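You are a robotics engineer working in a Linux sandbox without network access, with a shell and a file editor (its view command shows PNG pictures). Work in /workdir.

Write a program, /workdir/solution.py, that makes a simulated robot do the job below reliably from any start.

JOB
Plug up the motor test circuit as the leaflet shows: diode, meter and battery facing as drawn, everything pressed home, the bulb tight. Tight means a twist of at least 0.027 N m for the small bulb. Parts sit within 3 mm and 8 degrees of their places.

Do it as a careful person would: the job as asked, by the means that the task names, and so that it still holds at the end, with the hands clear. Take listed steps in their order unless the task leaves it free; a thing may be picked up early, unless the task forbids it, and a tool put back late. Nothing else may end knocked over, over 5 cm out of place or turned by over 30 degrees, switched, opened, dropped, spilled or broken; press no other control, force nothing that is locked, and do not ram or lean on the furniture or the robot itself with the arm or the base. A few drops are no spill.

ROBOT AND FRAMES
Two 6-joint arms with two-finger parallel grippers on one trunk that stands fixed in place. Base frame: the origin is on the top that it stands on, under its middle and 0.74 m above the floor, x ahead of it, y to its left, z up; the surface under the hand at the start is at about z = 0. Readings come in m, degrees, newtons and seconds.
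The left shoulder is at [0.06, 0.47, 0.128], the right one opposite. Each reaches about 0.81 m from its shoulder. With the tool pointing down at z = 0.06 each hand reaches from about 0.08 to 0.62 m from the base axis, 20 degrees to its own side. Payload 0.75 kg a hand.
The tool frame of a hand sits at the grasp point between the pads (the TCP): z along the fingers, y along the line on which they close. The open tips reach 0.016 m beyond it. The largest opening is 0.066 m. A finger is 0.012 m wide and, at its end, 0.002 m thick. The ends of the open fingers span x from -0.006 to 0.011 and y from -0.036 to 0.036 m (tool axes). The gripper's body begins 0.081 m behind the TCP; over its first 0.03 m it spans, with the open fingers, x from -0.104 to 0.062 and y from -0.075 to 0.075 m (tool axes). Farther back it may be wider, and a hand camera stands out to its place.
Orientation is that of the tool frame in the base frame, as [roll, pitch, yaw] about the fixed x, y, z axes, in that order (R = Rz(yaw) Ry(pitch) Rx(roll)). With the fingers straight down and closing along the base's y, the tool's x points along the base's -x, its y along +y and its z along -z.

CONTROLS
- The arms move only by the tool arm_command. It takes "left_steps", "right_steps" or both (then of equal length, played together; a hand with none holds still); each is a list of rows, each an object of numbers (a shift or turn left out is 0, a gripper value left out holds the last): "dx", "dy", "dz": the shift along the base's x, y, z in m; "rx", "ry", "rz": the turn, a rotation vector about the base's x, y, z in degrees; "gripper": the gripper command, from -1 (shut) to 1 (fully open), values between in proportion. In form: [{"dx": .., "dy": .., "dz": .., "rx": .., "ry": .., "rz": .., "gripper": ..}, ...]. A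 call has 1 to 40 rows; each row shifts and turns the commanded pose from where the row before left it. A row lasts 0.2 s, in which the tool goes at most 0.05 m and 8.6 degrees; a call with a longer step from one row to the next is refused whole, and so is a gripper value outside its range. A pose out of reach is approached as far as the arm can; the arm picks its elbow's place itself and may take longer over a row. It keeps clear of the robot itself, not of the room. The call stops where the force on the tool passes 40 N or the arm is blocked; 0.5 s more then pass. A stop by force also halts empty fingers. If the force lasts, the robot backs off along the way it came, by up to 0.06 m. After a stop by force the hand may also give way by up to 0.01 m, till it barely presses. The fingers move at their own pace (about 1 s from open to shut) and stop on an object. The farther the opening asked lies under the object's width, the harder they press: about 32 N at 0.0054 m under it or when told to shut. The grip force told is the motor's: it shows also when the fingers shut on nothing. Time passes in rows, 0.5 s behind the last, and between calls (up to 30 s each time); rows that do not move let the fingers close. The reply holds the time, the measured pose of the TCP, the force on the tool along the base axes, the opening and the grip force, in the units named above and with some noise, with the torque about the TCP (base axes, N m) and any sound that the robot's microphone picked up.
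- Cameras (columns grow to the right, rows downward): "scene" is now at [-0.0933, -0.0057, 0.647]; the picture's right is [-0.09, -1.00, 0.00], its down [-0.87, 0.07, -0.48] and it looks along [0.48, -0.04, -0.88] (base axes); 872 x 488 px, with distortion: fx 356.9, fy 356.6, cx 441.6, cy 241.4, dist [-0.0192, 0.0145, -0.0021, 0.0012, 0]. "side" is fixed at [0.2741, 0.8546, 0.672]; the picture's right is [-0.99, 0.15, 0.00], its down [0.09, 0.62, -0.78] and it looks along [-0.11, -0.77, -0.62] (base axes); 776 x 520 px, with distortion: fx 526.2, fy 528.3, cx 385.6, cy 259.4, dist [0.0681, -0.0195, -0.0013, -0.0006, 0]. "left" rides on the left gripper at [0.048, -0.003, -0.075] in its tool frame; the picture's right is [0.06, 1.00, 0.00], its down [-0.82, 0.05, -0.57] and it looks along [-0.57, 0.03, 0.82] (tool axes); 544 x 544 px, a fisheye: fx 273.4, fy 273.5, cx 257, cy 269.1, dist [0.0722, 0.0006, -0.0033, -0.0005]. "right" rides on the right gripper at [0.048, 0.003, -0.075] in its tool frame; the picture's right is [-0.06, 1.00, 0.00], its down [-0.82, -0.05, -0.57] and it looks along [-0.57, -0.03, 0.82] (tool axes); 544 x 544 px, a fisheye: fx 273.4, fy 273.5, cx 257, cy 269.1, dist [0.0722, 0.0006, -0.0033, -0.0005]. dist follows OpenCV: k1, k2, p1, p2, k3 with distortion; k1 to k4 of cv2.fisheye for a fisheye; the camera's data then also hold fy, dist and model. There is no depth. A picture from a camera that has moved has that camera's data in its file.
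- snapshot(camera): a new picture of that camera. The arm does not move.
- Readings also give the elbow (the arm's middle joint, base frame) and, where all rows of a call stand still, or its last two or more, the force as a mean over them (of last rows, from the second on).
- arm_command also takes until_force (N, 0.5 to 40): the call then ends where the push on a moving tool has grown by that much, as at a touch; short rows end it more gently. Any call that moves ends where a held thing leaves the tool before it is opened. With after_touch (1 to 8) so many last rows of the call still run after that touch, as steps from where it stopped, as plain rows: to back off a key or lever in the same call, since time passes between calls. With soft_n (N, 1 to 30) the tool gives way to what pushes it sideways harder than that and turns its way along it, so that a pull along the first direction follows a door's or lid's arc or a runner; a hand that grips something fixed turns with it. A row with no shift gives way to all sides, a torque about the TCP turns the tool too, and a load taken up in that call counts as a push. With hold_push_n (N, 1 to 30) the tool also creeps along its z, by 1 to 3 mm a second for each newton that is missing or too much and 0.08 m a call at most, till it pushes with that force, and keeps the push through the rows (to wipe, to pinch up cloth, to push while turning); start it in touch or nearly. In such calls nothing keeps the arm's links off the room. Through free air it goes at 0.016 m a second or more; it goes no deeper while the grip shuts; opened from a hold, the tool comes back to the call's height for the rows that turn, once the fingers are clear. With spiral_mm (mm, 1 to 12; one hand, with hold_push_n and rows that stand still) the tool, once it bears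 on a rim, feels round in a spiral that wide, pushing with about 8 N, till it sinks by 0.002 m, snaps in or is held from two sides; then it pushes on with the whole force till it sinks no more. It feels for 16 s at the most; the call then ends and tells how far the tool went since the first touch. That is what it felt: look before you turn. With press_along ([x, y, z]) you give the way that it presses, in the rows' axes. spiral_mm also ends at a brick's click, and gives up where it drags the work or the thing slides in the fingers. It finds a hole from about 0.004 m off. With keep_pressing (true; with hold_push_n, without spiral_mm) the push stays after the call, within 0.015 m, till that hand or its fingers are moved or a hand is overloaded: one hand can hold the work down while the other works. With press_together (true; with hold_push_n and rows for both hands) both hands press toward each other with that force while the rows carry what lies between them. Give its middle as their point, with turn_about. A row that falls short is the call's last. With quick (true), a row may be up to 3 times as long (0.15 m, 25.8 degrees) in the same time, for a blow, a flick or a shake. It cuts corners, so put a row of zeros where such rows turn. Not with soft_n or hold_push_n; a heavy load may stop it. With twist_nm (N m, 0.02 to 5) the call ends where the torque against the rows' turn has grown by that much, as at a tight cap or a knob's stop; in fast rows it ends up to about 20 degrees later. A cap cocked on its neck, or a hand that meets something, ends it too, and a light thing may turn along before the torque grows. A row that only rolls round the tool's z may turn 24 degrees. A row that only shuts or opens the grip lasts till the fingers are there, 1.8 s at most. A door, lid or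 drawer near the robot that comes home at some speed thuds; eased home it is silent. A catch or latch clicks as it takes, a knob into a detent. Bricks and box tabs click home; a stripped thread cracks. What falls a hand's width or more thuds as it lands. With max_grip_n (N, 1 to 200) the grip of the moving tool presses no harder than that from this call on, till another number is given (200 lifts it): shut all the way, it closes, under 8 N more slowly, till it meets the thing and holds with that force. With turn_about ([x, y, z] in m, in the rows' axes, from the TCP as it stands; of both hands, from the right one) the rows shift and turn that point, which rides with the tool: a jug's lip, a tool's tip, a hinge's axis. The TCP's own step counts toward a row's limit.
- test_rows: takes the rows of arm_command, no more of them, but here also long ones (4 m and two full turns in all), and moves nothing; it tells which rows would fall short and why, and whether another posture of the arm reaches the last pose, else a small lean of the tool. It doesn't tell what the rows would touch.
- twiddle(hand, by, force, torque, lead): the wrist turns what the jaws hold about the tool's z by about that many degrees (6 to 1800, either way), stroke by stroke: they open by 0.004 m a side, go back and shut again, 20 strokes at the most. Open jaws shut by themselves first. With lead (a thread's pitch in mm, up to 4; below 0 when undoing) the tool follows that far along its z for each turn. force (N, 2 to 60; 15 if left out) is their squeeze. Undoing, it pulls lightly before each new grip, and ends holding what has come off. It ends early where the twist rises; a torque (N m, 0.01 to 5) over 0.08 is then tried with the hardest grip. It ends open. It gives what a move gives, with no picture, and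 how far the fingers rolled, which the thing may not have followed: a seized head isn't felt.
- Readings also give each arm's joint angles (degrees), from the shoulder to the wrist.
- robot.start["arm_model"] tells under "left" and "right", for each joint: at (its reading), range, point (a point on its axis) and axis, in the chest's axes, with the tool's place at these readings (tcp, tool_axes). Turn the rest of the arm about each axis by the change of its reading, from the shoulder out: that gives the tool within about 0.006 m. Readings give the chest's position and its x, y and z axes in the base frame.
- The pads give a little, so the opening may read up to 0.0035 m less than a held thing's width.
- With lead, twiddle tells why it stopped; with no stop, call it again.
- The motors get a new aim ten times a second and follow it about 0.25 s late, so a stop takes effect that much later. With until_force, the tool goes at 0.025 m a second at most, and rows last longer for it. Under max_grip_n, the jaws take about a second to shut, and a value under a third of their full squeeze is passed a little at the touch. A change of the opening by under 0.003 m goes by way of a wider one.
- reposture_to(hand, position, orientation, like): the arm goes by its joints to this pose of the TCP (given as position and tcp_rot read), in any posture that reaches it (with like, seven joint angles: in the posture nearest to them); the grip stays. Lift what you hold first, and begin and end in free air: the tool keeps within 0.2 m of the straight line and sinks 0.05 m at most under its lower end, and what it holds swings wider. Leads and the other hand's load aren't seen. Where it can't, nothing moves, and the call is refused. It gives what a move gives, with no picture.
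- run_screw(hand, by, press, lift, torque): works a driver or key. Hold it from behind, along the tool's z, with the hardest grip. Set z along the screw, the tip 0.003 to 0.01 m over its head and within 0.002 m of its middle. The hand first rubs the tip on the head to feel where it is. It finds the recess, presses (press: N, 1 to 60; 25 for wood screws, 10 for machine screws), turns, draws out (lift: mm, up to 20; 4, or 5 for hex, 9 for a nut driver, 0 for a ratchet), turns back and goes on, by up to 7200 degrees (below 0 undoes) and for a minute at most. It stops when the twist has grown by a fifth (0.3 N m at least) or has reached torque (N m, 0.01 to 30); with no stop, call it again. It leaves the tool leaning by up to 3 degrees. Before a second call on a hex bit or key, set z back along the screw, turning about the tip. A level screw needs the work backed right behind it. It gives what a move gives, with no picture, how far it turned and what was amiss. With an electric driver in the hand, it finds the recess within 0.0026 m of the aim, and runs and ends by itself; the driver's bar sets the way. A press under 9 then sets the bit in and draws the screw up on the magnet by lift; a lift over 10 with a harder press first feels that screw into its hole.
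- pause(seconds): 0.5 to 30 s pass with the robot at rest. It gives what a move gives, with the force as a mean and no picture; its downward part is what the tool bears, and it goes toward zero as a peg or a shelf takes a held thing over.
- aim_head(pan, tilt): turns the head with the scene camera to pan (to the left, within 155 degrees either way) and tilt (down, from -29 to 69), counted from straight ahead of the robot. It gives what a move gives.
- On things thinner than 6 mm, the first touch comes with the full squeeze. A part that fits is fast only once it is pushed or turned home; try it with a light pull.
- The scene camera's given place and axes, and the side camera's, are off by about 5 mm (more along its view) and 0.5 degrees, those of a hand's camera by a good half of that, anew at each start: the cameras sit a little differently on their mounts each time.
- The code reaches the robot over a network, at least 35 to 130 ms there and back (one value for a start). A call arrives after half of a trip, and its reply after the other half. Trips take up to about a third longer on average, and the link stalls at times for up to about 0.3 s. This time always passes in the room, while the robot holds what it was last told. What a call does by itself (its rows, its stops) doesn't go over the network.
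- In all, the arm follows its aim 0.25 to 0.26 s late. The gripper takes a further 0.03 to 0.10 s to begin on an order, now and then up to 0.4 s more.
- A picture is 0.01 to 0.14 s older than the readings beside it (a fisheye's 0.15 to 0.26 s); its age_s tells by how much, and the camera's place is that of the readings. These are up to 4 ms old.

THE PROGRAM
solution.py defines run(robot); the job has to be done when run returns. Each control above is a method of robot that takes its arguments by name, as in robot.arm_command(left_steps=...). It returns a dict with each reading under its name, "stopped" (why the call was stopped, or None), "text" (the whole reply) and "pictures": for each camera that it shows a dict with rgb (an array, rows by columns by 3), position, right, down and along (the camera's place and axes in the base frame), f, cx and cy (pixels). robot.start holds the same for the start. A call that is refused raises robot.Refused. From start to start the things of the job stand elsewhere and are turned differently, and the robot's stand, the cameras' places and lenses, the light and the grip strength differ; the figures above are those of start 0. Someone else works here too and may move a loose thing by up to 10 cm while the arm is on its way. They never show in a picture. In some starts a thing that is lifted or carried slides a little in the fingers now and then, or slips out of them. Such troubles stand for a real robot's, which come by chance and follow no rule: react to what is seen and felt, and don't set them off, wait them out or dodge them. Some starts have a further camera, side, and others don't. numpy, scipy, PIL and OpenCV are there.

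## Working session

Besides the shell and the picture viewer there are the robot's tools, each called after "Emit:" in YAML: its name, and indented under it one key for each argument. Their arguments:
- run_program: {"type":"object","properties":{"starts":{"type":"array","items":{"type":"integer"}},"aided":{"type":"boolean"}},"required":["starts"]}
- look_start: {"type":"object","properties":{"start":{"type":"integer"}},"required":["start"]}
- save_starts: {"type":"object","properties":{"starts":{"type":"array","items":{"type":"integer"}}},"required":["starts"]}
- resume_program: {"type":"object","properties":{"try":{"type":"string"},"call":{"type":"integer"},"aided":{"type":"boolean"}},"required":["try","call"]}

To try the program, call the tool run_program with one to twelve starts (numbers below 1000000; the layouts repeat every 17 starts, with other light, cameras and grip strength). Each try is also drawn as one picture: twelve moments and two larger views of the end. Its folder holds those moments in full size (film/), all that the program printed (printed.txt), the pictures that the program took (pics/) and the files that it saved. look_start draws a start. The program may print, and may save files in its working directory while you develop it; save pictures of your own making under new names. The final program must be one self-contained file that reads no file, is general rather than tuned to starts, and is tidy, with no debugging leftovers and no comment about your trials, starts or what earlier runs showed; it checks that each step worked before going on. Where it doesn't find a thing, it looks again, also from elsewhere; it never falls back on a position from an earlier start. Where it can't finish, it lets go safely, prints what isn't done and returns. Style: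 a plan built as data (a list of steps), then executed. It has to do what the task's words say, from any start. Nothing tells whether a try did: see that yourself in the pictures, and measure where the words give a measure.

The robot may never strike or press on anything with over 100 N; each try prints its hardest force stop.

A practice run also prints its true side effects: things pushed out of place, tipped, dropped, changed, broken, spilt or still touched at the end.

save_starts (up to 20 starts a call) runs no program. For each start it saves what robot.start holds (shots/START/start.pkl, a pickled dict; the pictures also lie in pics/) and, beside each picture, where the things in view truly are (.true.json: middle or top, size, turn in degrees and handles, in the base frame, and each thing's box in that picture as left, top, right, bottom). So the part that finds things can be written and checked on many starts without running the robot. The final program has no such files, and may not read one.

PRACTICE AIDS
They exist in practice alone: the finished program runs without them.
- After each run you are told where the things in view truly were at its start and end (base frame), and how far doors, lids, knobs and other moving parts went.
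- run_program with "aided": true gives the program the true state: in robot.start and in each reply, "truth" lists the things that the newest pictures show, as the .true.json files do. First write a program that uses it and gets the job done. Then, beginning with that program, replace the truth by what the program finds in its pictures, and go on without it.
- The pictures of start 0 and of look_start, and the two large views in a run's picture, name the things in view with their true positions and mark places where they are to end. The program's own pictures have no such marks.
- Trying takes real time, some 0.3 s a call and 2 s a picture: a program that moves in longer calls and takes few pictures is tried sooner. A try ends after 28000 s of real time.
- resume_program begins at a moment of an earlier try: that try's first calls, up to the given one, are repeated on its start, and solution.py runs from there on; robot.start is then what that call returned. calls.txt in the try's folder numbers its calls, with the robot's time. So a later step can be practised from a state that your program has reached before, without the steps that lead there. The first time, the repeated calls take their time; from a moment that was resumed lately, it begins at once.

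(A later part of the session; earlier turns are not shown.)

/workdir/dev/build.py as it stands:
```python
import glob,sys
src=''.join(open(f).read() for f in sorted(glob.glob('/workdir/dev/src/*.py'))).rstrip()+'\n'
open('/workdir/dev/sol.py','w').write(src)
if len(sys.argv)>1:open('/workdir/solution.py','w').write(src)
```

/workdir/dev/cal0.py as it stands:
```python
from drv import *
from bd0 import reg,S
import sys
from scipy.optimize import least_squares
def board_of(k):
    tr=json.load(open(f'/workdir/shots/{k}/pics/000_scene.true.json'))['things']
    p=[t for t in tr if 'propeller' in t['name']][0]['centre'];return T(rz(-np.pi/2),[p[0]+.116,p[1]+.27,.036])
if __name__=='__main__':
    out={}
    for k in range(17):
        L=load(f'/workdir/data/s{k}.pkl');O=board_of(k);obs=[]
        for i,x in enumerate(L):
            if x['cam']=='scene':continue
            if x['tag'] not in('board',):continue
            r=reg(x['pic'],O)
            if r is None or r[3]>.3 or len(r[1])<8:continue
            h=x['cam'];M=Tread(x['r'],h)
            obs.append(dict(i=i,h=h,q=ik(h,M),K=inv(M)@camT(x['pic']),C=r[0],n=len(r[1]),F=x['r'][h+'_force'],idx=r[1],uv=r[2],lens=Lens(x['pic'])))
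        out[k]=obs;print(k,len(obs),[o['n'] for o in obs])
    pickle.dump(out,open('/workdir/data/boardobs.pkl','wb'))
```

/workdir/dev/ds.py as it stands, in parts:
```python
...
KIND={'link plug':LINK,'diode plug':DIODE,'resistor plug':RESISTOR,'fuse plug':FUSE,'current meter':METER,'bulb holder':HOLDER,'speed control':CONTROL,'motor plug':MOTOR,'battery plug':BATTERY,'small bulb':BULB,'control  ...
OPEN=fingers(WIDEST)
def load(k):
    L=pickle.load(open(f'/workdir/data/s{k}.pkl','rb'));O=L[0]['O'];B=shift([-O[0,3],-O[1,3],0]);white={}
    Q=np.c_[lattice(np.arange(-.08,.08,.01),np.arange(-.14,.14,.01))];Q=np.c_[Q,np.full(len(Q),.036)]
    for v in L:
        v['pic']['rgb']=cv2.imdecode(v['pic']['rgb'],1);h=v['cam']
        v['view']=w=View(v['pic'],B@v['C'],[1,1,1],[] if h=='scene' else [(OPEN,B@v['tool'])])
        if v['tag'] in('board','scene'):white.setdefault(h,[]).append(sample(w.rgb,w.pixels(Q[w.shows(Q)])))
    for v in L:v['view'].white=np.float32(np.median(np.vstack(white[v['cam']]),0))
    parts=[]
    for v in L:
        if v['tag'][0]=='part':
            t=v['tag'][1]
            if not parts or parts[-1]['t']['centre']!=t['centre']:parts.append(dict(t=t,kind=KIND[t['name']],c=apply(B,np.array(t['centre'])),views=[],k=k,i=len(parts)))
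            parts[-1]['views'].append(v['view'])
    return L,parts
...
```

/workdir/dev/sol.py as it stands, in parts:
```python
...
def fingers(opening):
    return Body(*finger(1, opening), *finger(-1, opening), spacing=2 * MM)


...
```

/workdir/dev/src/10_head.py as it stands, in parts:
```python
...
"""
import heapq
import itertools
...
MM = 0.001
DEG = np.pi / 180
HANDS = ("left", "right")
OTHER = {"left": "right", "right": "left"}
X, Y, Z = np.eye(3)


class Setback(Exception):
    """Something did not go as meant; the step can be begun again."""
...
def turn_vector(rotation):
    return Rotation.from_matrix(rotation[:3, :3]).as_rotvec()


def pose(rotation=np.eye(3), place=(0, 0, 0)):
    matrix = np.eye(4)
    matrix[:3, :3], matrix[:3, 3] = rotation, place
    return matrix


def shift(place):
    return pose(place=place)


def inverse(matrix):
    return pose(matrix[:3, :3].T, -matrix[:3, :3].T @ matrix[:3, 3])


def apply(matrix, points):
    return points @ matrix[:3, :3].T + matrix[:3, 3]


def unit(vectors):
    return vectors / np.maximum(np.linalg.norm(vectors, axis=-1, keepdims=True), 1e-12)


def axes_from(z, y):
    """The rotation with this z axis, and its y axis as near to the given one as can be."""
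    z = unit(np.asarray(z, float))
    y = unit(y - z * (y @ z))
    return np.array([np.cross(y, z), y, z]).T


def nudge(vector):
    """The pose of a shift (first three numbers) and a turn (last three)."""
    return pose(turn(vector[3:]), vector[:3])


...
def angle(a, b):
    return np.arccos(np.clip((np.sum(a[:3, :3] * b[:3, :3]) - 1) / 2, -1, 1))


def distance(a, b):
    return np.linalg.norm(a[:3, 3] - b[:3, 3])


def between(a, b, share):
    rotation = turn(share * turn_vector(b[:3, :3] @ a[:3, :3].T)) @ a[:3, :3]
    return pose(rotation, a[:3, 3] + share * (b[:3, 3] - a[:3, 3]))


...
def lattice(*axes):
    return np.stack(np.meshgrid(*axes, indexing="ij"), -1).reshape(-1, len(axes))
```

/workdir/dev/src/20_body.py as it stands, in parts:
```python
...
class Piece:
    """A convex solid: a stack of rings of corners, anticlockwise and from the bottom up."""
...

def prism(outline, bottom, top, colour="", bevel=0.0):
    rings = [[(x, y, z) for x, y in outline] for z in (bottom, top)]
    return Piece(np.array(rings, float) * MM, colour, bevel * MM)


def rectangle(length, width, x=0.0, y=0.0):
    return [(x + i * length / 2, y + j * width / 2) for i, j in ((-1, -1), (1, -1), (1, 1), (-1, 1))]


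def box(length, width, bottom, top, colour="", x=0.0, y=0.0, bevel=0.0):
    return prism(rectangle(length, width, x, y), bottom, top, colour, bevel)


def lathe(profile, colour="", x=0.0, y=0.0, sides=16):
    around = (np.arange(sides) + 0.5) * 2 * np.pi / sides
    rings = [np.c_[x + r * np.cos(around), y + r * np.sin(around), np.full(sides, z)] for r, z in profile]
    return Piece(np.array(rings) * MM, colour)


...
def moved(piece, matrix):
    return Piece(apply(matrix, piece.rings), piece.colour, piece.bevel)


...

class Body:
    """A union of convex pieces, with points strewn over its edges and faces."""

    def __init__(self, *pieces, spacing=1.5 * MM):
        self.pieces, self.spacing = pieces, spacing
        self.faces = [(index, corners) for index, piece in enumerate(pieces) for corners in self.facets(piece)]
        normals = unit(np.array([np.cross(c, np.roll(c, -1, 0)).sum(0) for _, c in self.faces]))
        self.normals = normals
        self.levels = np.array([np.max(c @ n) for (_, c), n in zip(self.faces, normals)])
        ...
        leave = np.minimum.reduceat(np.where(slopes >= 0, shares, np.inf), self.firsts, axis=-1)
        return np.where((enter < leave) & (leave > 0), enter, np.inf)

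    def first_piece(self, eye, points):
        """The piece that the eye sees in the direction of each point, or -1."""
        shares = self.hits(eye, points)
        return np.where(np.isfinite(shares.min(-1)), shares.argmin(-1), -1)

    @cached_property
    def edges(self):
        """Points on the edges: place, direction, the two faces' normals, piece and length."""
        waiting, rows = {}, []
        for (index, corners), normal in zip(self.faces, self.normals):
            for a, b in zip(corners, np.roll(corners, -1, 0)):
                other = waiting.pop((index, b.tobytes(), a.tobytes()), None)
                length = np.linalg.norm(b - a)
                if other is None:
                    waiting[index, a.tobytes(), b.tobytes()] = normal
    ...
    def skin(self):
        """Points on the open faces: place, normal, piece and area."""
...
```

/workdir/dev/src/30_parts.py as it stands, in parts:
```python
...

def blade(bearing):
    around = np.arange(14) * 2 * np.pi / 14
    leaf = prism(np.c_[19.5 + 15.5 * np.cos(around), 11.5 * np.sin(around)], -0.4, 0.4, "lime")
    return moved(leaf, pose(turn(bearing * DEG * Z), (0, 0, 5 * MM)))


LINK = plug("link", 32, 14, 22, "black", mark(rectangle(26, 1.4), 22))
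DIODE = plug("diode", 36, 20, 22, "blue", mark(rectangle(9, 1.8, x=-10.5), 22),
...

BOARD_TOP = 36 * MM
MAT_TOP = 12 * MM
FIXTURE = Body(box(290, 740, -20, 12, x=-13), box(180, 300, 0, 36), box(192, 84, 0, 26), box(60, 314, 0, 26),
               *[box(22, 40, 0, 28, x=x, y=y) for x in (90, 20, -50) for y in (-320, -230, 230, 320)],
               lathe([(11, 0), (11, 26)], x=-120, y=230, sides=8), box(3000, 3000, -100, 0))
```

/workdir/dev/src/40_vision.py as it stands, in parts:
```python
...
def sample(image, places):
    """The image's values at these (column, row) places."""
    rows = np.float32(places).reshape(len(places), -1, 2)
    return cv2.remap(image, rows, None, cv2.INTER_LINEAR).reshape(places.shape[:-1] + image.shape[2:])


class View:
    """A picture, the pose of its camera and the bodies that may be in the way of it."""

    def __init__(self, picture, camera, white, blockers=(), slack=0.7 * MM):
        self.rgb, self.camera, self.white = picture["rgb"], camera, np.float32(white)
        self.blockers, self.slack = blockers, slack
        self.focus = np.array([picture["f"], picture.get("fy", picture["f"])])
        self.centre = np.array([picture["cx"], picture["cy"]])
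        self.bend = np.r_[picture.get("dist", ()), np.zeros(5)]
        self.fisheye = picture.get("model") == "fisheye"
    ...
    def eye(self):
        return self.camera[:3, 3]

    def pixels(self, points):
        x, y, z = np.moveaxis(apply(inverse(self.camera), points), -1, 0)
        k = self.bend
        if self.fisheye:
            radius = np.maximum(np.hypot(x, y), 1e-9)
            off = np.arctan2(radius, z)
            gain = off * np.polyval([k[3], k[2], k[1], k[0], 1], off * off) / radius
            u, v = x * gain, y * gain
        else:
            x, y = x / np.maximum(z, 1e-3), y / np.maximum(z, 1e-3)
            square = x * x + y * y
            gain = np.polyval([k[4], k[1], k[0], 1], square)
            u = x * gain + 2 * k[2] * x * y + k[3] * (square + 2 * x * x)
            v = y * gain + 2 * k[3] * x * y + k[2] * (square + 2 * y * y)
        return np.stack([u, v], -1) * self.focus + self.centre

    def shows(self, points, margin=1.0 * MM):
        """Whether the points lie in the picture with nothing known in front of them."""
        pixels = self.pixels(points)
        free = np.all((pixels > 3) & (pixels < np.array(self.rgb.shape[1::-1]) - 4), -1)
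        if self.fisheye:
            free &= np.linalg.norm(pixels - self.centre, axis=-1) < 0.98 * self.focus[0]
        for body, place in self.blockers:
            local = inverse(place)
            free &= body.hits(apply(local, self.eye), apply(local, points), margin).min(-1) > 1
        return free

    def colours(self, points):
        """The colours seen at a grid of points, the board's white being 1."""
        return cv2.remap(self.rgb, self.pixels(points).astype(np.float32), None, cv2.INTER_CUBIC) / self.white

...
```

```bash
cd /workdir/dev; python3 - <<'E'
import re
p='src/20_body.py';s=open(p).read()
old=s[s.index('class Body:'):s.index('    @cached_property\n    def edges')]
new='''class Solid:
    """A union of convex pieces, given by the planes of their faces and each piece's first face."""

    def __init__(self, normals, levels, firsts):
        self.normals, self.levels, self.firsts = normals, levels, firsts

    def gaps(self, points):
        """How far the points lie outside the solid; below zero inside."""
        heights = self.normals @ points.reshape(-1, 3).T - self.levels[:, None]
        tops = [heights[a:b].max(0) for a, b in zip(self.firsts, [*self.firsts[1:], None])]
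        return np.min(tops, 0).reshape(points.shape[:-1])

    def hits(self, eye, points, margin=0.0):
        """Where the rays from the eye enter each piece, as a share of the way to the points."""
        slopes = (points - eye) @ self.normals.T
        shares = (self.levels + margin - self.normals @ eye) / np.where(slopes == 0, 1e-12, slopes)
        enter = np.maximum.reduceat(np.where(slopes < 0, shares, -np.inf), self.firsts, axis=-1)
        leave = np.minimum.reduceat(np.where(slopes >= 0, shares, np.inf), self.firsts, axis=-1)
        return np.where((enter < leave) & (leave > 0), enter, np.inf)

    def at(self, place):
        normals = self.normals @ place[:3, :3].T
        return Solid(normals, self.levels + normals @ place[:3, 3], self.firsts)

    def near(self, point, radius):
        """Those of the pieces that come within the radius of the point, and at least one."""
        gaps = np.maximum.reduceat(self.normals @ point - self.levels, self.firsts)
        counts = np.diff([*self.firsts, len(self.levels)])
        keep = gaps <= max(radius, gaps.min())
        faces = np.repeat(keep, counts)
        return Solid(self.normals[faces], self.levels[faces], np.cumsum(counts[keep]) - counts[keep])


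def joined(solids):
    starts = np.cumsum([0] + [len(solid.levels) for solid in solids])
    return Solid(np.vstack([solid.normals for solid in solids]), np.hstack([solid.levels for solid in solids]),
                 np.hstack([solid.firsts + start for solid, start in zip(solids, starts)]))


class Body(Solid):
    """A solid with colours, and with points strewn over its edges and faces."""

    def __init__(self, *pieces, spacing=1.5 * MM):
        self.pieces, self.spacing = pieces, spacing
        self.faces = [(index, corners) for index, piece in enumerate(pieces) for corners in self.facets(piece)]
        normals = unit(np.array([np.cross(c, np.roll(c, -1, 0)).sum(0) for _, c in self.faces]))
        super().__init__(normals, np.array([np.max(c @ n) for (_, c), n in zip(self.faces, normals)]),
                         np.searchsorted([index for index, _ in self.faces], np.arange(len(pieces))))
        self.corners = np.vstack([piece.rings.reshape(-1, 3) for piece in pieces])
        self.colours = np.array([piece.colour for piece in pieces] + [""])
        self.bevels = np.array([piece.bevel for piece in pieces])
        self.middle = (self.corners.min(0) + self.corners.max(0)) / 2
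        self.radius = np.linalg.norm(self.corners - self.middle, axis=1).max()

    @staticmethod
    def facets(piece):
        rings = piece.rings
        yield rings[0, ::-1]
        yield rings[-1]
        for low, high in zip(rings, rings[1:]):
            for i in range(len(low)):
                yield np.array([low[i - 1], low[i], high[i], high[i - 1]])

    def first_piece(self, eye, points):
        """The piece that the eye sees in the direction of each point, or -1."""
        shares = self.hits(eye, points)
        return np.where(np.isfinite(shares.min(-1)), shares.argmin(-1), -1)

    @cached_property
    def cloud(self):
        """Points all over the body, to test it against other solids."""
        return np.vstack([self.corners, self.edges[0], self.skin[0]])

'''
s=s.replace(old,new);open(p,'w').write(s)

p='src/10_head.py';s=open(p).read()
s=s.replace('''def apply(matrix, points):
    return points @ matrix[:3, :3].T + matrix[:3, 3]
''','''def apply(matrices, points):
    origins = matrices[..., None, :3, 3] if matrices.ndim > 2 else matrices[:3, 3]
    return points @ np.swapaxes(matrices[..., :3, :3], -1, -2) + origins


def about(axis, angles):
    """The poses turned by each of the angles about the x, y or z axis."""
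    matrices = np.zeros(np.shape(angles) + (4, 4)) + np.eye(4)
    i, j = (np.argmax(axis) + 1) % 3, (np.argmax(axis) + 2) % 3
    matrices[..., i, i] = matrices[..., j, j] = np.cos(angles)
    matrices[..., j, i], matrices[..., i, j] = np.sin(angles), -np.sin(angles)
    return matrices


def products(*choices):
    """All products of one pose out of each of the choices, in their order."""
    poses = np.eye(4)[None]
    for choice in choices:
        poses = (poses[:, None] @ np.reshape(choice, (1, -1, 4, 4))).reshape(-1, 4, 4)
    return poses
''')
s=s.replace('''def shift(place):
    return pose(place=place)
''','''def shift(places):
    matrices = np.zeros(np.shape(places)[:-1] + (4, 4)) + np.eye(4)
    matrices[..., :3, 3] = places
    return matrices
''')
s=s.replace('''def inverse(matrix):
    return pose(matrix[:3, :3].T, -matrix[:3, :3].T @ matrix[:3, 3])
''','''inverse = np.linalg.inv
''')
s=s.replace('X, Y, Z = np.eye(3)\n','X, Y, Z = np.eye(3)\ninverse = np.linalg.inv\n').replace('\n\ninverse = np.linalg.inv\n\n\ndef apply','\n\ndef apply')
open(p,'w').write(s)

p='src/30_parts.py';s=open(p).read()
old=s[s.index('def blade('):s.index('LINK = ')]
s=s.replace(old,'''def blade(bearing):
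    around = np.arange(14) * 2 * np.pi / 14
    outline = np.c_[18.9 + 15.5 * np.cos(around), 12.1 * np.sin(around) * (1 + 0.1 * np.cos(around))]
    return moved(prism(outline, -0.4, 0.4, "lime"), about(Z, bearing * DEG) @ shift(3.75 * MM * Z) @ about(X, 20 * DEG))


''')
old=s[s.index('BOARD_TOP = '):]
s=s.replace(old,'''BOARD_TOP = 36 * MM
SOCKETS = lattice([56, 0, -56], [108, 36, -36, -108], [36]).reshape(3, 4, 3) * MM
BLOCKS = lattice([90, 20, -50], [-320, -230, 230, 320], [28]) * MM
FIXTURE = Body(box(290, 740, -20, 12, x=-13), box(180, 300, 0, 36), box(192, 84, 0, 26), box(60, 314, 0, 26),
               *[box(22, 40, 0, z, x=x, y=y) for x, y, z in BLOCKS / MM],
               lathe([(11, 0), (11, 26)], x=-120, y=230, sides=8), box(3000, 3000, -100, 0))
LEAFLET = Piece(np.array([rectangle(215, 430, x=272), rectangle(55, 430, x=345)]) * MM, "")
LEAFLET.rings = np.dstack([LEAFLET.rings, [[0] * 4, [0.275] * 4]])
SURROUNDINGS = Body(LEAFLET)
POSTS = Body(lathe([(55, 0), (55, 25)], sides=8), lathe([(25, 0), (25, 700)], sides=8, x=-5),
             *[lathe([(r, 0), (r, top)], x=60, y=y, sides=8) for y in (-470, 470) for r, top in ((115, 15), (70, 165))])
''')
open(p,'w').write(s)
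E
grep -n "egg\|pitch" -r *.py | head; sed -n 1,60p src/10_head.py | grep -n inverse; python3 - <<'E'
import sys;sys.path.insert(0,'/workdir/dev')
from cam0 import *
import pickle,json
from cal0 import board_of
ims=[]
for k in (0,15,3):
    s=pickle.load(open(f'/workdir/shots/{k}/start.pkl','rb'))
    if k==0:
        p=s['pictures']['side'];cv2.imwrite('/workdir/v/b.png',cv2.resize(p['rgb'][60:520,0:776,::-1],None,fx=1.8,fy=1.8,interpolation=cv2.INTER_CUBIC))
E
```

```text
26:inverse = np.linalg.inv
```

View /workdir/v/b.png

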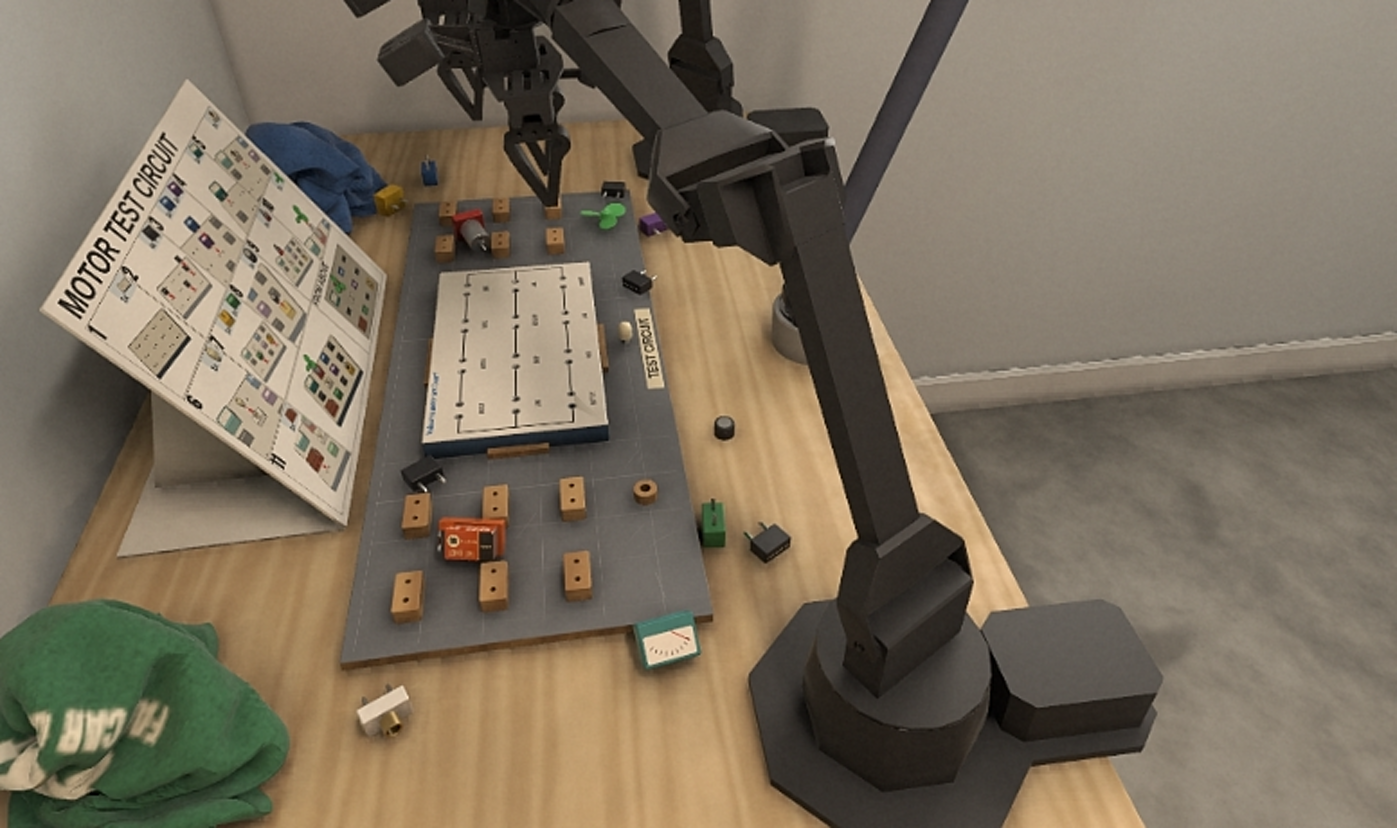

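```bash
cd /workdir/dev; python3 - <<'E'
p='src/20_body.py';s=open(p).read()
s=s.replace('''def prism(outline, bottom, top, colour="", bevel=0.0):
    rings = [[(x, y, z) for x, y in outline] for z in (bottom, top)]
    return Piece(np.array(rings, float) * MM, colour, bevel * MM)
''','''def stack(*floors, colour="", bevel=0.0):
    rings = [[(x, y, z) for x, y in outline] for outline, z in floors]
    return Piece(np.array(rings, float) * MM, colour, bevel * MM)


def prism(outline, bottom, top, colour="", bevel=0.0):
    return stack((outline, bottom), (outline, top), colour=colour, bevel=bevel)
''')
open(p,'w').write(s)
p='src/30_parts.py';s=open(p).read()
old=s[s.index('LEAFLET = '):]
s=s.replace(old,'''# The leaflet on its stand, and a keep-out bank for whatever lies on either side of it.
BACKDROP = Body(stack((rectangle(215, 430, x=272), 0), (rectangle(55, 430, x=345), 275)),
                stack((rectangle(300, 1300, x=350), 0), (rectangle(260, 1300, x=370), 110)))
# The camera's pole and the feet of the arms, in the robot's base frame.
STANDS = Body(lathe([(55, 0), (55, 25)], sides=8), lathe([(25, 0), (25, 700)], sides=8),
              *[lathe([(r, 0), (r, top)], x=60, y=y, sides=8) for y in (-470, 470) for r, top in ((110, 8), (72, 165))])
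''')
open(p,'w').write(s)
E
cat > src/35_hand.py <<'E'
# ---------------------------------------------------------------- the hands

WIDEST = 66 * MM
TIP = np.array([2.75, 0, 16]) * MM
TIP_WIDTH = 11.5 * MM


def finger(side):
    """A finger in the tool's frame, with the hand shut: a wedge that grows from its tip."""
    sections = ((-45, -10, 23, 24), (16, -3, 8.5, 2))
    wedge = stack(*[(rectangle(high - low, thick, (low + high) / 2, side * thick / 2), z)
                    for z, low, high, thick in sections])
    return Body(wedge, box(46, 26, -81, -42, x=11, y=side * 13), spacing=4 * MM)


FINGERS = {side: finger(side) for side in (-1, 1)}
PALM = Body(box(70, 150, -125, -78, x=5), box(106, 56, -135, -78, x=-53), box(34, 36, -110, -65, x=47),
            box(90, 90, -235, -125), spacing=14 * MM)
LIMB = Body(box(70, 70, 40, 335), spacing=35 * MM)


def finger_solid(opening):
    return joined([body.at(shift(side * opening / 2 * Y)) for side, body in FINGERS.items()])


def hand_solid(opening):
    return joined([finger_solid(opening), PALM])


def finger_cloud(opening):
    return np.vstack([body.cloud + side * opening / 2 * Y for side, body in FINGERS.items()])


def hand_cloud(opening):
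    return np.vstack([finger_cloud(opening), PALM.cloud])


E
cat > src/50_arm.py <<'E'
# ---------------------------------------------------------------- the arms

UPPER_ARM, FOREARM, WRIST, BEND = 0.30585, 0.3, 0.1999, 11.227 * DEG
LOWEST = np.array([-170, -95, 28, -168, 15, -168]) * DEG
HIGHEST = np.array([170, 67, 160, 168, 120, 168]) * DEG
# How far the command must lead each joint before it overcomes its friction, at the least.
PLAY = np.array([0.1, 1.0, 0.22, 0.18, 0.22, 0.22]) * DEG


def given_camera(picture):
    return pose(axes_from(picture["along"], np.array(picture["down"])), picture["position"])


class Arm:
    """The geometry of an arm with its calibration, and its state as last read."""

    def __init__(self, hand, start):
        self.hand, self.side = hand, 1 if hand == "right" else -1
        self.base, self.offsets = np.eye(4), np.zeros(6)
        self.mount = inverse(self.given_tool(start)) @ given_camera(start["pictures"][hand])
        self.eye, self.white = self.mount, np.full(3, 200.0)
        self.q = self.aim = self.solve(self.given_tool(start))
        self.load = None
        self.read(start)

    def given_tool(self, reply):
        rotation = Rotation.from_euler("xyz", reply[self.hand + "_tcp_rot"], degrees=True)
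        return pose(rotation.as_matrix(), reply[self.hand + "_position"])

    def read(self, reply):
        self.note(self.given_tool(reply))
        self.opening, self.squeeze = reply[self.hand + "_opening"], reply[self.hand + "_grasp_force"]
        self.force = self.base[:3, :3] @ reply[self.hand + "_force"]

    def note(self, given_tool):
        self.q = self.solve(given_tool)
        self.aim = self.q + np.clip(self.aim - self.q, -PLAY, PLAY)

    def links(self, q):
        """The poses of upper arm, forearm and tool in the robot's base frame."""
        q = np.moveaxis(q, -1, 0)
        upper = shift([0.06, -0.47 * self.side, 0.128]) @ about(Z, self.side * q[0]) @ about(Y, q[1] + BEND)
        fore = upper @ shift(UPPER_ARM * Z) @ about(Y, q[2] - BEND)
        wrist = fore @ shift(FOREARM * Z) @ about(Z, self.side * q[3]) @ about(Y, q[4]) @ about(Z, self.side * q[5])
        return upper, fore, wrist @ shift(WRIST * Z)

    def solve(self, tools):
        """The joint angles for these tool poses in the robot's base frame."""
        x, y, z = np.moveaxis(tools[..., :3, 3] - WRIST * tools[..., :3, 2] - [0.06, -0.47 * self.side, 0.128], -1, 0)
        heading = np.arctan2(y, x)
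        bend = np.arccos(np.clip((x * x + y * y + z * z - UPPER_ARM ** 2 - FOREARM ** 2) / (2 * UPPER_ARM * FOREARM), -1, 1))
        lean = np.arctan2(np.hypot(x, y), z) - np.arctan2(FOREARM * np.sin(bend), UPPER_ARM + FOREARM * np.cos(bend))
        w = about(Y, -lean - bend) @ about(Z, -heading) @ tools
        return np.stack([self.side * heading, lean - BEND, bend + BEND, self.side * np.arctan2(w[..., 1, 2], w[..., 0, 2]),
                         np.arccos(np.clip(w[..., 2, 2], -1, 1)), self.side * np.arctan2(w[..., 2, 1], -w[..., 2, 0])], -1)

    def tool_at(self, q):
        return self.base @ self.links(q + self.offsets)[2]

    def joints_for(self, tools):
        return self.solve(inverse(self.base) @ tools) - self.offsets

    @property
    def tool(self):
        return self.tool_at(self.q)

    def strain(self, tools):
        """A cost that grows as these poses come near the limits of the joints; infinite beyond them."""
        q = self.joints_for(tools)
        room = np.minimum(q - LOWEST, HIGHEST - q) / (np.array([20, 10, 20, 20, 15, 15]) * DEG)
        return np.where(room.min(-1) > 0, np.sum(np.maximum(1 - room, 0) ** 2, -1), np.inf)

    def cloud(self, q):
        """Points on the forearm, the hand and its load at each of these joint angles."""
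        _, fore, tool = (self.base @ link for link in self.links(q + self.offsets))
        points = [hand_cloud(self.opening)[::4]] + ([apply(self.load.place, self.load.kind.body.corners[::3])] if self.load else [])
        return np.concatenate([apply(fore, LIMB.cloud[::2]), apply(tool, np.vstack(points))], -2)

    def solid(self, q):
        upper, fore, tool = (self.base @ link for link in self.links(q + self.offsets))
        load = [self.load.kind.body.at(tool @ self.load.place)] if self.load else []
        return joined([LIMB.at(upper), LIMB.at(fore), hand_solid(self.opening).at(tool), *load])

    def rows_along(self, path):
        """Rows that take the joints along a path; each joint is led by its play."""
        rows, last = [], self.q
        for q in path:
            lead = np.where(np.abs(q - last) > 0.02 * DEG, np.sign(q - last) * PLAY, self.aim - last)
            a, b = self.links(self.aim)[2], self.links(q + lead)[2]
            count = int(max(distance(a, b) / 0.049, angle(a, b) / (8.5 * DEG))) + 1
            step = np.r_[b[:3, 3] - a[:3, 3], turn_vector(b @ inverse(a)) / DEG] / count
            rows += [dict(zip(("dx", "dy", "dz", "rx", "ry", "rz"), step.tolist())) for _ in range(count)]
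            self.aim, last = q + lead, q
        return rows


def eased(count):
    """Shares of a way for so many rows, with a gentle start and end."""
    steps = np.r_[0.5, np.ones(count), 0.5, 0.2]
    return np.cumsum(steps) / steps.sum()


class Rig:
    """The robot's controls, in terms of the bench frame."""

    def __init__(self, robot):
        self.robot = robot
        self.arms = [Arm(hand, robot.start) for hand in HANDS]

    def other(self, arm):
        return self.arms[arm is self.arms[0]]

    def call(self, control, **arguments):
        try:
            reply = getattr(self.robot, control)(**arguments)
        except self.robot.Refused as refusal:
            raise Setback(f"{control} was refused: {refusal}") from refusal
        for arm in self.arms:
            arm.read(reply)
        return reply

    def play(self, arm, rows, **options):
        """Plays rows; whatever cuts them short is a setback, unless options ask for such an end."""
        for first in range(0, len(rows), 40):
            aim = arm.aim
            reply = self.call("arm_command", **{arm.hand + "_steps": rows[first:first + 40]}, **options)
            if reply["stopped"] or "out of reach" in reply["text"]:
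                arm.aim = arm.q
                if set(options) - {"max_grip_n"}:
                    break
                raise Setback(f"the {arm.hand} arm was stopped: {reply['stopped'] or 'out of reach'}")
            if first + 40 < len(rows):
                arm.aim = aim
        return reply

    def follow(self, arm, corners):
        """Moves the joints in straight lines through these joint angles."""
        path = [arm.q]
        for q in corners:
            start = path[-1]
            tools = arm.tool_at(np.linspace(start, q, 9))
            rows = sum(max(distance(a, b) / 0.045, angle(a, b) / (8 * DEG)) for a, b in zip(tools, tools[1:]))
            path += list(start + eased(int(rows))[:, None] * (q - start))
        self.play(arm, arm.rows_along(path[1:]))

    def glide(self, arm, goal, pace=15 * MM, **options):
        """Moves the tool in a straight line, by about the pace in each row."""
        start = arm.tool
        rows = max(distance(start, goal) / pace, angle(start, goal) / (6 * DEG))
        tools = np.array([between(start, goal, share) for share in (eased(int(rows)) if rows > 0.7 else [1])])
        path = arm.joints_for(tools)
        if np.abs(np.diff([arm.q, *path], axis=0)).max() > 40 * DEG or path[:, 2].min() < BEND + DEG:
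            raise Setback(f"the {arm.hand} arm cannot go there in a straight line")
        return self.play(arm, arm.rows_along(path), **options)

    def grip(self, arm, opening, force=200):
        self.play(arm, [{"gripper": float(np.clip(2 * opening / WIDEST - 1, -1, 1))}], max_grip_n=force)

    def look(self, arm):
        """A view from the camera of this hand."""
        picture = self.robot.snapshot(camera=arm.hand)["pictures"][arm.hand]
        arm.note(given_camera(picture) @ inverse(arm.mount))
        other = self.other(arm)
        blockers = [finger_solid(arm.opening).at(arm.tool), other.solid(other.q)]
        return View(picture, arm.tool @ arm.eye, arm.white, blockers)


E
python3 - <<'E'
p='/workdir/dev/src/40_vision.py';s=open(p).read()
s=s.replace('''        for body, place in self.blockers:
            local = inverse(place)
            free &= body.hits(apply(local, self.eye), apply(local, points), margin).min(-1) > 1
''','''        for solid in self.blockers:
            free &= solid.hits(self.eye, points, margin).min(-1) > 1
''')
s=s.replace('and the bodies that may','and the solids that may')
open(p,'w').write(s.rstrip()+'\n\n\n')
p='/workdir/dev/ds.py';s=open(p).read()
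s=s.replace('OPEN=fingers(WIDEST)','OPEN=finger_solid(WIDEST)').replace("[(OPEN,B@v['tool'])]","[OPEN.at(B@v['tool'])]")
open(p,'w').write(s)
E
cat > src/55_calib.py <<'E'
# ---------------------------------------------------------------- calibration

RINGS = (SOCKETS.reshape(-1, 1, 3) + [9.5 * MM * Y, -9.5 * MM * Y]).reshape(-1, 3)
LANDMARKS = np.vstack([RINGS, (BLOCKS[:, None] + [9.5 * MM * Y, -9.5 * MM * Y]).reshape(-1, 3)])
# How far a camera may truly be from where the calibrated arm puts it.
WOBBLE = np.r_[[0.5 * MM] * 3, [0.12 * DEG] * 3]


def level_grid(centre, half_length, half_width, pitch):
    """Points on a level rectangle: x along the rows and y along the columns."""
    xs, ys = (np.arange(-round(half / pitch), round(half / pitch) + 1) * pitch for half in (half_length, half_width))
    return lattice(xs, ys, [0]).reshape(len(xs), len(ys), 3) + centre


def drawing(points):
    """The print of the board and the holes of the blocks at these points, black being 1."""
    x, y = np.abs(points[..., 0]) / MM, np.abs(points[..., 1]) / MM
    row, socket = np.minimum(x, np.abs(x - 56)), np.abs(np.abs(y - 72) - 36)
    gaps = [np.hypot(row, socket - 9.5) - 4.1, np.maximum.reduce([row - 0.7, 9.5 - socket, y - 142]),
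            np.maximum(np.abs(y - 142) - 0.7, x - 56),
            np.hypot(np.abs(np.abs(points[..., 0] / MM - 20) - 35) - 35, np.abs(np.abs(y - 275) - 45) - 9.5) - 2.2]
    return np.float32(np.clip(0.5 - np.min(gaps, 0), 0, 1))


def ink(view, points):
    """How much darker than its surroundings the picture is at each point of a level grid."""
    grey = np.float32(view.colours(points)[..., :2].mean(-1))
    size = 2 * round(6 * MM / np.linalg.norm(points[1, 0] - points[0, 0])) + 1
    paper = cv2.morphologyEx(cv2.GaussianBlur(grey, (0, 0), 1), cv2.MORPH_CLOSE,
                             cv2.getStructuringElement(cv2.MORPH_ELLIPSE, (size, size)))
    return np.float32(np.clip((1 - grey / np.maximum(paper, 0.01)) / 0.3, 0, 1) * (paper > 0.45 * np.percentile(paper, 90)))


def best_match(image, pattern, method):
    """The shift of the pattern from the image's middle in rows and columns, and how well it matches there."""
    scores = cv2.matchTemplate(image, pattern, method)
    i, j = np.unravel_index(scores.argmax(), scores.shape)
    if not (0 < i < scores.shape[0] - 1 and 0 < j < scores.shape[1] - 1):
        return np.zeros(2), 0.0
    fine = [(a - c) / min(2 * (a - 2 * b + c), -1e-9) for a, b, c in (scores[i - 1:i + 2, j], scores[i, j - 1:j + 2])]
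    return np.add([i, j], fine) - np.array(scores.shape) // 2, scores[i, j]


def find_board(view):
    """The bench frame, from a view with its camera in the robot's frame: a white oblong on a dark mat."""
    inside = np.abs(level_grid(0 * Z, 0.106, 0.166, 2 * MM)[..., :2]) < [0.09, 0.15]
    found = []
    for yaw in np.arange(-24, 25, 2) * DEG:
        frame = shift([0.33, 0, 0]) @ about(Z, yaw)
        points = apply(frame, level_grid(BOARD_TOP * Z, 0.34, 0.46, 2 * MM).reshape(-1, 3)).reshape(341, -1, 3)
        move, score = best_match(np.float32(view.colours(points).min(-1)), np.float32(inside.all(-1)), cv2.TM_CCOEFF_NORMED)
        found.append((score, frame @ shift([*move * 2 * MM, 0])))
    score, frame = max(found, key=lambda item: item[0])
    return frame if score > 0.55 else None


def board_white(view):
    points = level_grid(BOARD_TOP * Z, 0.08, 0.14, 0.01).reshape(-1, 3)
    return sample(view.rgb, view.pixels(points[view.shows(points)]))


def spot_landmarks(view, reach):
    """The landmarks that the view shows within the reach of where they should be, and their pixels."""
    pitch, found = 0.5 * MM, []
    for point in LANDMARKS[np.linalg.norm(LANDMARKS - view.eye, axis=1) < 0.3]:
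        half = 7 * MM if point[2] == RINGS[0, 2] else 5 * MM
        if view.shows(level_grid(point, half, half, half).reshape(-1, 3)).all():
            move, score = best_match(ink(view, level_grid(point, half + reach, half + reach, pitch)),
                                     drawing(level_grid(point, half, half, pitch)), cv2.TM_CCOEFF_NORMED)
            if score > 0.8:
                found.append(np.r_[point, view.pixels(point + [*move * pitch, 0])])
    found = np.reshape(found, (-1, 5))
    return found[:, :3], found[:, 3:]


def placed(view, camera):
    other = copy.copy(view)
    other.camera = camera
    other.blockers = [solid.at(camera @ inverse(view.camera)) for solid in view.blockers]
    return other


def registered(view, reaches, doubt):
    """The view with its camera put where the landmarks show it to be, and those landmarks."""
    better = view
    for reach in reaches:
        points, pixels = spot_landmarks(better, reach)

        def misses(vector):
            return np.r_[(view.pixels(points, view.camera @ nudge(vector)) - pixels).ravel() / 0.3, vector / doubt]
        better = placed(view, view.camera @ nudge(least_squares(misses, np.zeros(6), loss="soft_l1", x_scale=doubt).x))
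    good = np.linalg.norm(better.pixels(points) - pixels, axis=1) < 1.0
    return better, points[good], pixels[good]


def roughly_registered(view):
    """The view with its camera shifted so that the print of the whole board falls into place."""
    seen, meant = ink(view, level_grid(BOARD_TOP * Z, 0.14, 0.2, MM)), drawing(level_grid(BOARD_TOP * Z, 0.09, 0.15, MM))
    move, _ = best_match(cv2.GaussianBlur(seen, (0, 0), 2.5), cv2.GaussianBlur(meant, (0, 0), 2.5), cv2.TM_CCORR)
    return placed(view, shift([*-move * MM, 0]) @ view.camera)


def spot_fingertips(arm, views):
    """The outer corners of the open fingertips in the tool's frame, and their pixels."""
    view = placed(views[0], arm.eye)
    view.rgb = np.max([v.rgb for v in views], 0)
    points, pixels = [], []
    for side in (-1, 1):
        corner = TIP + TIP_WIDTH / 2 * X + side * arm.opening / 2 * Y
        grid = level_grid(corner, 9 * MM, 9 * MM, 0.2 * MM)[:, ::side]
        light = view.colours(grid).mean(-1) ** 2.2
        i, j = np.indices((41, 41)) - 20
        wedge = np.float32(np.clip(np.maximum(-j, i + 0.2 * j) / 2 + 0.5, 0, 1))
        move, score = best_match(np.float32(np.minimum(light, 0.5)), wedge, cv2.TM_CCOEFF_NORMED)
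        if score > 0.8:
            points.append(corner)
            pixels.append(view.pixels(corner + 0.2 * MM * np.array([move[0], side * move[1], 0])))
    return np.reshape(points, (-1, 3)), np.reshape(pixels, (-1, 2))


class Calibration:
    """Fits the robot's stand, the offsets of its joints and the mounts of its cameras to what they see."""
    DOUBT = np.r_[0.015, 0.015, 0.0007, 2 * DEG, np.tile(np.r_[[0.015] * 3, [0.04] * 3, [3 * MM] * 3, [0.005] * 3], 2)]

    def __init__(self, arms, stand):
        self.arms, self.stand = arms, stand
        self.values, self.sightings = np.zeros(len(self.DOUBT)), []
        self.adopt(self.values)

    def adopt(self, values):
        for arm, own in zip(self.arms, values[4:].reshape(2, -1)):
            arm.base = shift(values[:3]) @ self.stand @ about(Z, values[3])
            arm.offsets, arm.eye = own[:6], arm.mount @ nudge(own[6:])

    def add(self, arm, q, view, points, pixels):
        """Takes in landmarks seen at these joint angles, or, with none, points of the hand itself."""
        if len(points):
            slopes = np.array([(view.pixels(points, view.camera @ nudge(step)) - view.pixels(points)).ravel()
                               for step in np.diag(WOBBLE * (q is not None))])
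            weights = inverse(np.linalg.cholesky(slopes.T @ slopes + 0.4 ** 2 * np.eye(pixels.size)))
            self.sightings.append((arm, q, view, points, pixels, weights))

    def misses(self, values):
        self.adopt(values)
        misses = [values / self.DOUBT]
        for arm, q, view, points, pixels, weights in self.sightings:
            camera = arm.eye if q is None else arm.tool_at(q) @ arm.eye
            misses.append(weights @ (view.pixels(points, camera) - pixels).ravel())
        return np.concatenate(misses)

    def update(self):
        self.values = least_squares(self.misses, self.values, x_scale=self.DOUBT, method="lm", xtol=1e-4, ftol=1e-4).x
        self.adopt(self.values)


E
python3 - <<'E'
p='/workdir/dev/src/40_vision.py';s=open(p).read()
s=s.replace('''    def pixels(self, points):
        x, y, z = np.moveaxis(apply(inverse(self.camera), points), -1, 0)
''','''    def pixels(self, points, camera=None):
        x, y, z = np.moveaxis(apply(inverse(self.camera if camera is None else camera), points), -1, 0)
''')
open(p,'w').write(s)
p='/workdir/dev/src/10_head.py';s=open(p).read()
s=s.replace('import heapq','import copy\nimport heapq');open(p,'w').write(s)
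E
for f in src/*.py; do python3 - "$f" <<'E'
import sys;p=sys.argv[1];s=open(p).read();open(p,'w').write(s.rstrip()+'\n\n\n')
E
done
python3 build.py
cat > evcal.py <<'E'
from ds import *
from multiprocessing import Pool
def one(k):
    t0=time.process_time()
    L=pickle.load(open(f'/workdir/data/s{k}.pkl','rb'));st=pickle.load(open(f'/workdir/shots/{k}/start.pkl','rb'));O=L[0]['O']
    for v in L:v['pic']['rgb']=cv2.imdecode(v['pic']['rgb'],1)
    arms=[Arm(h,st) for h in HANDS]
    F=find_board(View(L[0]['pic'],given_camera(L[0]['pic']),[200]*3))
    cal=Calibration(arms,inverse(F));s='%d board %s %.1f'%(k,((F-O)[:2,3]*1000).round(),np.degrees(turn_vector(F)[2]))
    def view(arm,v):
        q=arm.solve(given_camera(v['pic'])@inverse(arm.mount));T=arm.tool_at(q);return q,View(v['pic'],T@arm.eye,arm.white,[OPEN.at(T)])
    for arm in arms:
        vs=[];n=[]
        for v in L:
            if v['cam']==arm.hand and v['tag']=='board':
                q,w=view(arm,v);w,P,U=registered(roughly_registered(w),(8*MM,4*MM,1.5*MM),WOBBLE*30);n.append(len(P))
                if len(P)>=6:cal.add(arm,q,w,P,U);vs.append(w)
                if len(vs)==1:cal.update()
        arm.white=np.median(np.vstack([board_white(w) for w in vs]),0);cal.update()
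        for w in vs:w.white=arm.white
        P,U=spot_fingertips(arm,vs);w=placed(vs[0],arm.eye)
        s+=' %s %s tips %s'%(arm.hand,n,(U-w.pixels(P)).round(1).tolist());cal.add(arm,None,w,P,U);cal.update()
        s+=' -> %s'%((U-w.pixels(P,arm.eye)).round(1).tolist())
    E=[]
    for rnd in range(2):
      e=[]
      for arm in arms:
        for v in L:
            if v['cam']==arm.hand and (v['tag']=='survey' or v['tag'][0]=='part' and rnd==1):
                q,w=view(arm,v);b,P,U=registered(w,(5*MM,1.5*MM),WOBBLE*6)
                if len(P)>=4:
                    c=P.mean(0);e.append(np.linalg.norm(apply(b.camera@inverse(w.camera),c)-c)*1000)
                    if rnd==0:cal.add(arm,q,b,P,U)
      cal.update();s+='\n   err n%d med %.2f max %.2f'%(len(e),np.median(e),np.max(e))
    return s+' t %.1f'%(time.process_time()-t0)+' %s'%(arms[0].eye[:3,3]*1000).round(1)
if __name__=='__main__':
    for s in Pool(2).imap(one,range(17)):print(s)
E
python3 evcal.py
```

```text
0 board [ 2. -3.] 0.0 left [18, 22, 16, 17, 10, 14] tips [[-1.0, 2.3], [-1.5, 2.0]] -> [[0.0, 0.2], [-0.2, 0.1]] right [19, 20, 15, 16, 12, 18] tips [[2.1, 0.9], [3.0, 0.8]] -> [[0.2, 0.1], [0.4, -0.0]]
   err n8 med 1.17 max 1.73
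   err n22 med 0.77 max 1.08 t 5.0 [ 47.   -6.1 -69.6]
1 board [-10.   4.] 0.0 left [19, 18, 15, 18, 11, 17] tips [[4.3, -0.4], [3.9, 0.1]] -> [[0.5, 0.0], [0.3, 0.0]] right [16, 18, 16, 16, 11, 17] tips [[-1.2, -2.0], [0.6, -2.1]] -> [[-0.4, -0.2], [0.3, -0.2]]
   err n7 med 1.22 max 3.32
   err n27 med 1.24 max 2.95 t 5.1 [ 46.7  -3.  -77.7]
2 board [-2.  0.] 0.0 left [19, 18, 16, 16, 13, 16] tips [[-3.5, 2.7], [-4.4, 2.0]] -> [[-0.2, 0.2], [-0.5, 0.1]] right [20, 18, 15, 18, 13, 18] tips [[3.4, 1.4], [3.9, 2.0]] -> [[0.3, 0.1], [0.4, 0.1]]
   err n8 med 1.21 max 2.95
   err n27 med 1.31 max 2.96 t 5.1 [ 47.7  -0.5 -75.7]
3 board [1. 8.] 0.0 left [19, 22, 15, 17, 11, 16] tips [[-0.2, 4.5], [-0.8, 5.2]] -> [[0.2, 0.2], [-0.3, 0.5]] right [20, 21, 15, 17, 12, 15] tips [[2.9, -0.8], [3.5, -0.1]] -> [[0.2, -0.1], [0.5, -0.0]]
   err n8 med 0.92 max 1.65
   err n27 med 0.71 max 2.01 t 4.9 [ 47.3  -3.7 -75.5]
4 board [ 2. -3.] 0.0 left [19, 19, 16, 17, 11, 17] tips [[-2.3, 1.8], [-1.9, 2.8]] -> [[-0.2, -0.1], [-0.2, 0.3]] right [19, 21, 15, 17, 11, 15] tips [[2.3, 2.3], [2.9, 2.2]] -> [[0.3, 0.2], [0.3, 0.1]]
   err n6 med 1.28 max 2.00
   err n25 med 0.91 max 2.31 t 5.0 [ 47.4  -5.1 -74.8]
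5 board [0. 6.] 0.0 left [21, 21, 15, 19, 13, 20] tips [[1.5, -2.1], [3.3, -0.9]] -> [[-0.0, -0.3], [0.5, 0.0]] right [18, 22, 15, 16, 11, 17] tips [[-2.7, -0.6], [-1.9, -1.1]] -> [[-0.4, -0.0], [-0.1, -0.1]]
   err n8 med 1.38 max 4.95
   err n26 med 1.47 max 3.10 t 5.1 [ 48.2  -0.6 -75.6]
6 board [8. 3.] 0.0 left [19, 20, 16, 17, 12, 17] tips [[-0.9, -3.3], [0.1, -2.7]] -> [[-0.3, -0.3], [0.2, -0.1]] right [19, 22, 15, 16, 10, 15] tips [[-1.0, 1.9], [-1.1, 1.8]] -> [[-0.0, 0.1], [-0.2, 0.2]]
   err n8 med 0.90 max 1.33
   err n27 med 0.83 max 1.77 t 5.2 [ 49.4  -0.9 -78.2]
7 board [-2. -9.] 0.0 left [17, 21, 15, 17, 14, 17] tips [[1.0, -2.7], [2.7, -2.0]] -> [[-0.1, -0.2], [0.4, -0.1]] right [21, 19, 16, 16, 12, 17] tips [[-2.4, -0.0], [-1.3, -0.2]] -> [[-0.3, -0.0], [-0.1, -0.0]]
   err n8 med 2.54 max 3.43
   err n27 med 1.24 max 2.48 t 5.3 [ 42.   -2.9 -69.4]
8 board [-2.  1.] 0.0 left [19, 19, 15, 17, 13, 17] tips [[2.4, 1.1], [3.0, 1.4]] -> [[0.3, 0.1], [0.3, 0.1]] right [19, 21, 15, 17, 13, 18] tips [[0.1, -2.4], [1.9, -2.1]] -> [[-0.2, -0.2], [0.4, -0.2]]
   err n8 med 0.99 max 1.32
   err n30 med 0.71 max 1.48 t 5.3 [ 44.8  -4.  -70.1]
9 board [ 0. -7.] 0.0 left [20, 22, 15, 17, 13, 16] tips [[1.8, 2.1], [1.6, 3.1]] -> [[0.3, 0.1], [0.0, 0.3]] right [21, 21, 17, 18, 13, 23] tips [[0.5, -3.4], [1.6, -3.3]] -> [[-0.1, -0.3], [0.4, -0.3]]
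   err n8 med 1.35 max 2.80
   err n31 med 1.24 max 2.46 t 5.3 [ 45.5  -2.7 -73.8]
10 board [-0. -5.] 0.0 left [17, 20, 15, 15, 12, 15] tips [[0.8, -2.5], [2.8, -1.9]] -> [[-0.1, -0.2], [0.4, -0.1]] right [18, 19, 16, 18, 13, 15] tips [[-1.5, 0.6], [-0.2, 0.9]] -> [[-0.2, -0.0], [0.1, 0.1]]
   err n8 med 0.70 max 1.36
   err n29 med 0.62 max 2.05 t 5.0 [ 43.1  -0.3 -68.4]
11 board [ 7. -1.] 0.0 left [20, 21, 16, 19, 12, 14] tips [[4.4, 0.0], [4.3, 0.5]] -> [[0.5, 0.0], [0.4, 0.1]] right [20, 21, 16, 19, 13, 18] tips [[-0.8, -2.1], [-0.8, -2.5]] -> [[-0.2, -0.1], [0.0, -0.2]]
   err n8 med 2.43 max 3.94
   err n25 med 1.32 max 2.29 t 5.0 [ 47.7  -0.3 -78.3]
12 board [2. 2.] 0.0 left [19, 20, 15, 16, 12, 16] tips [[-4.1, -0.1], [-2.9, 0.2]] -> [[-0.6, -0.1], [-0.2, 0.1]] right [18, 20, 16, 17, 10, 15] tips [[1.4, 1.5], [1.8, 1.5]] -> [[0.2, 0.1], [0.2, 0.1]]
   err n8 med 0.87 max 1.95
   err n28 med 0.97 max 1.99 t 5.1 [ 47.9  -2.9 -76.1]
13 board [-2.  9.] 0.0 left [19, 22, 15, 17, 13, 17] tips [[2.4, -3.5], [3.6, -2.6]] -> [[0.0, -0.3], [0.5, -0.1]] right [19, 20, 16, 17, 14, 17] tips [[-2.4, -1.6], [-1.8, -1.1]] -> [[-0.3, -0.2], [-0.1, 0.0]]
   err n8 med 2.15 max 3.37
   err n28 med 1.03 max 3.01 t 5.0 [ 48.3  -1.8 -74.2]
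14 board [-10.  -6.] 0.0 left [20, 22, 15, 16, 13, 16] tips [[1.9, 0.7], [3.3, 1.8]] -> [[0.2, -0.1], [0.4, 0.2]] right [21, 21, 14, 18, 14, 18] tips [[0.0, -0.1], [1.3, -0.6]] -> [[-0.1, 0.0], [0.3, -0.2]]
   err n8 med 0.83 max 1.43
   err n29 med 0.78 max 2.22 t 5.1 [ 44.4  -0.6 -75.2]
15 board [-6.  6.] 0.0 left [20, 21, 16, 20, 14, 16] tips [[-1.6, 3.3], [-1.4, 3.4]] -> [[-0.0, 0.2], [-0.3, 0.2]] right [20, 18, 16, 19, 12, 15] tips [[2.1, -0.1], [3.2, -0.1]] -> [[0.1, -0.0], [0.5, -0.1]]
   err n8 med 1.10 max 2.17
   err n26 med 1.11 max 1.77 t 5.0 [ 49.4  -3.4 -72.9]
16 board [-11.  11.] 0.0 left [21, 21, 16, 16, 13, 14] tips [[-1.8, 2.1], [-2.1, 1.8]] -> [[-0.1, 0.1], [-0.3, 0.1]] right [21, 21, 13, 19, 15, 16] tips [[2.9, 3.7], [3.6, 3.0]] -> [[0.4, 0.4], [0.3, 0.0]]
   err n8 med 1.29 max 4.14
   err n26 med 1.08 max 2.64 t 5.1 [ 47.7  -0.4 -74. ]
```

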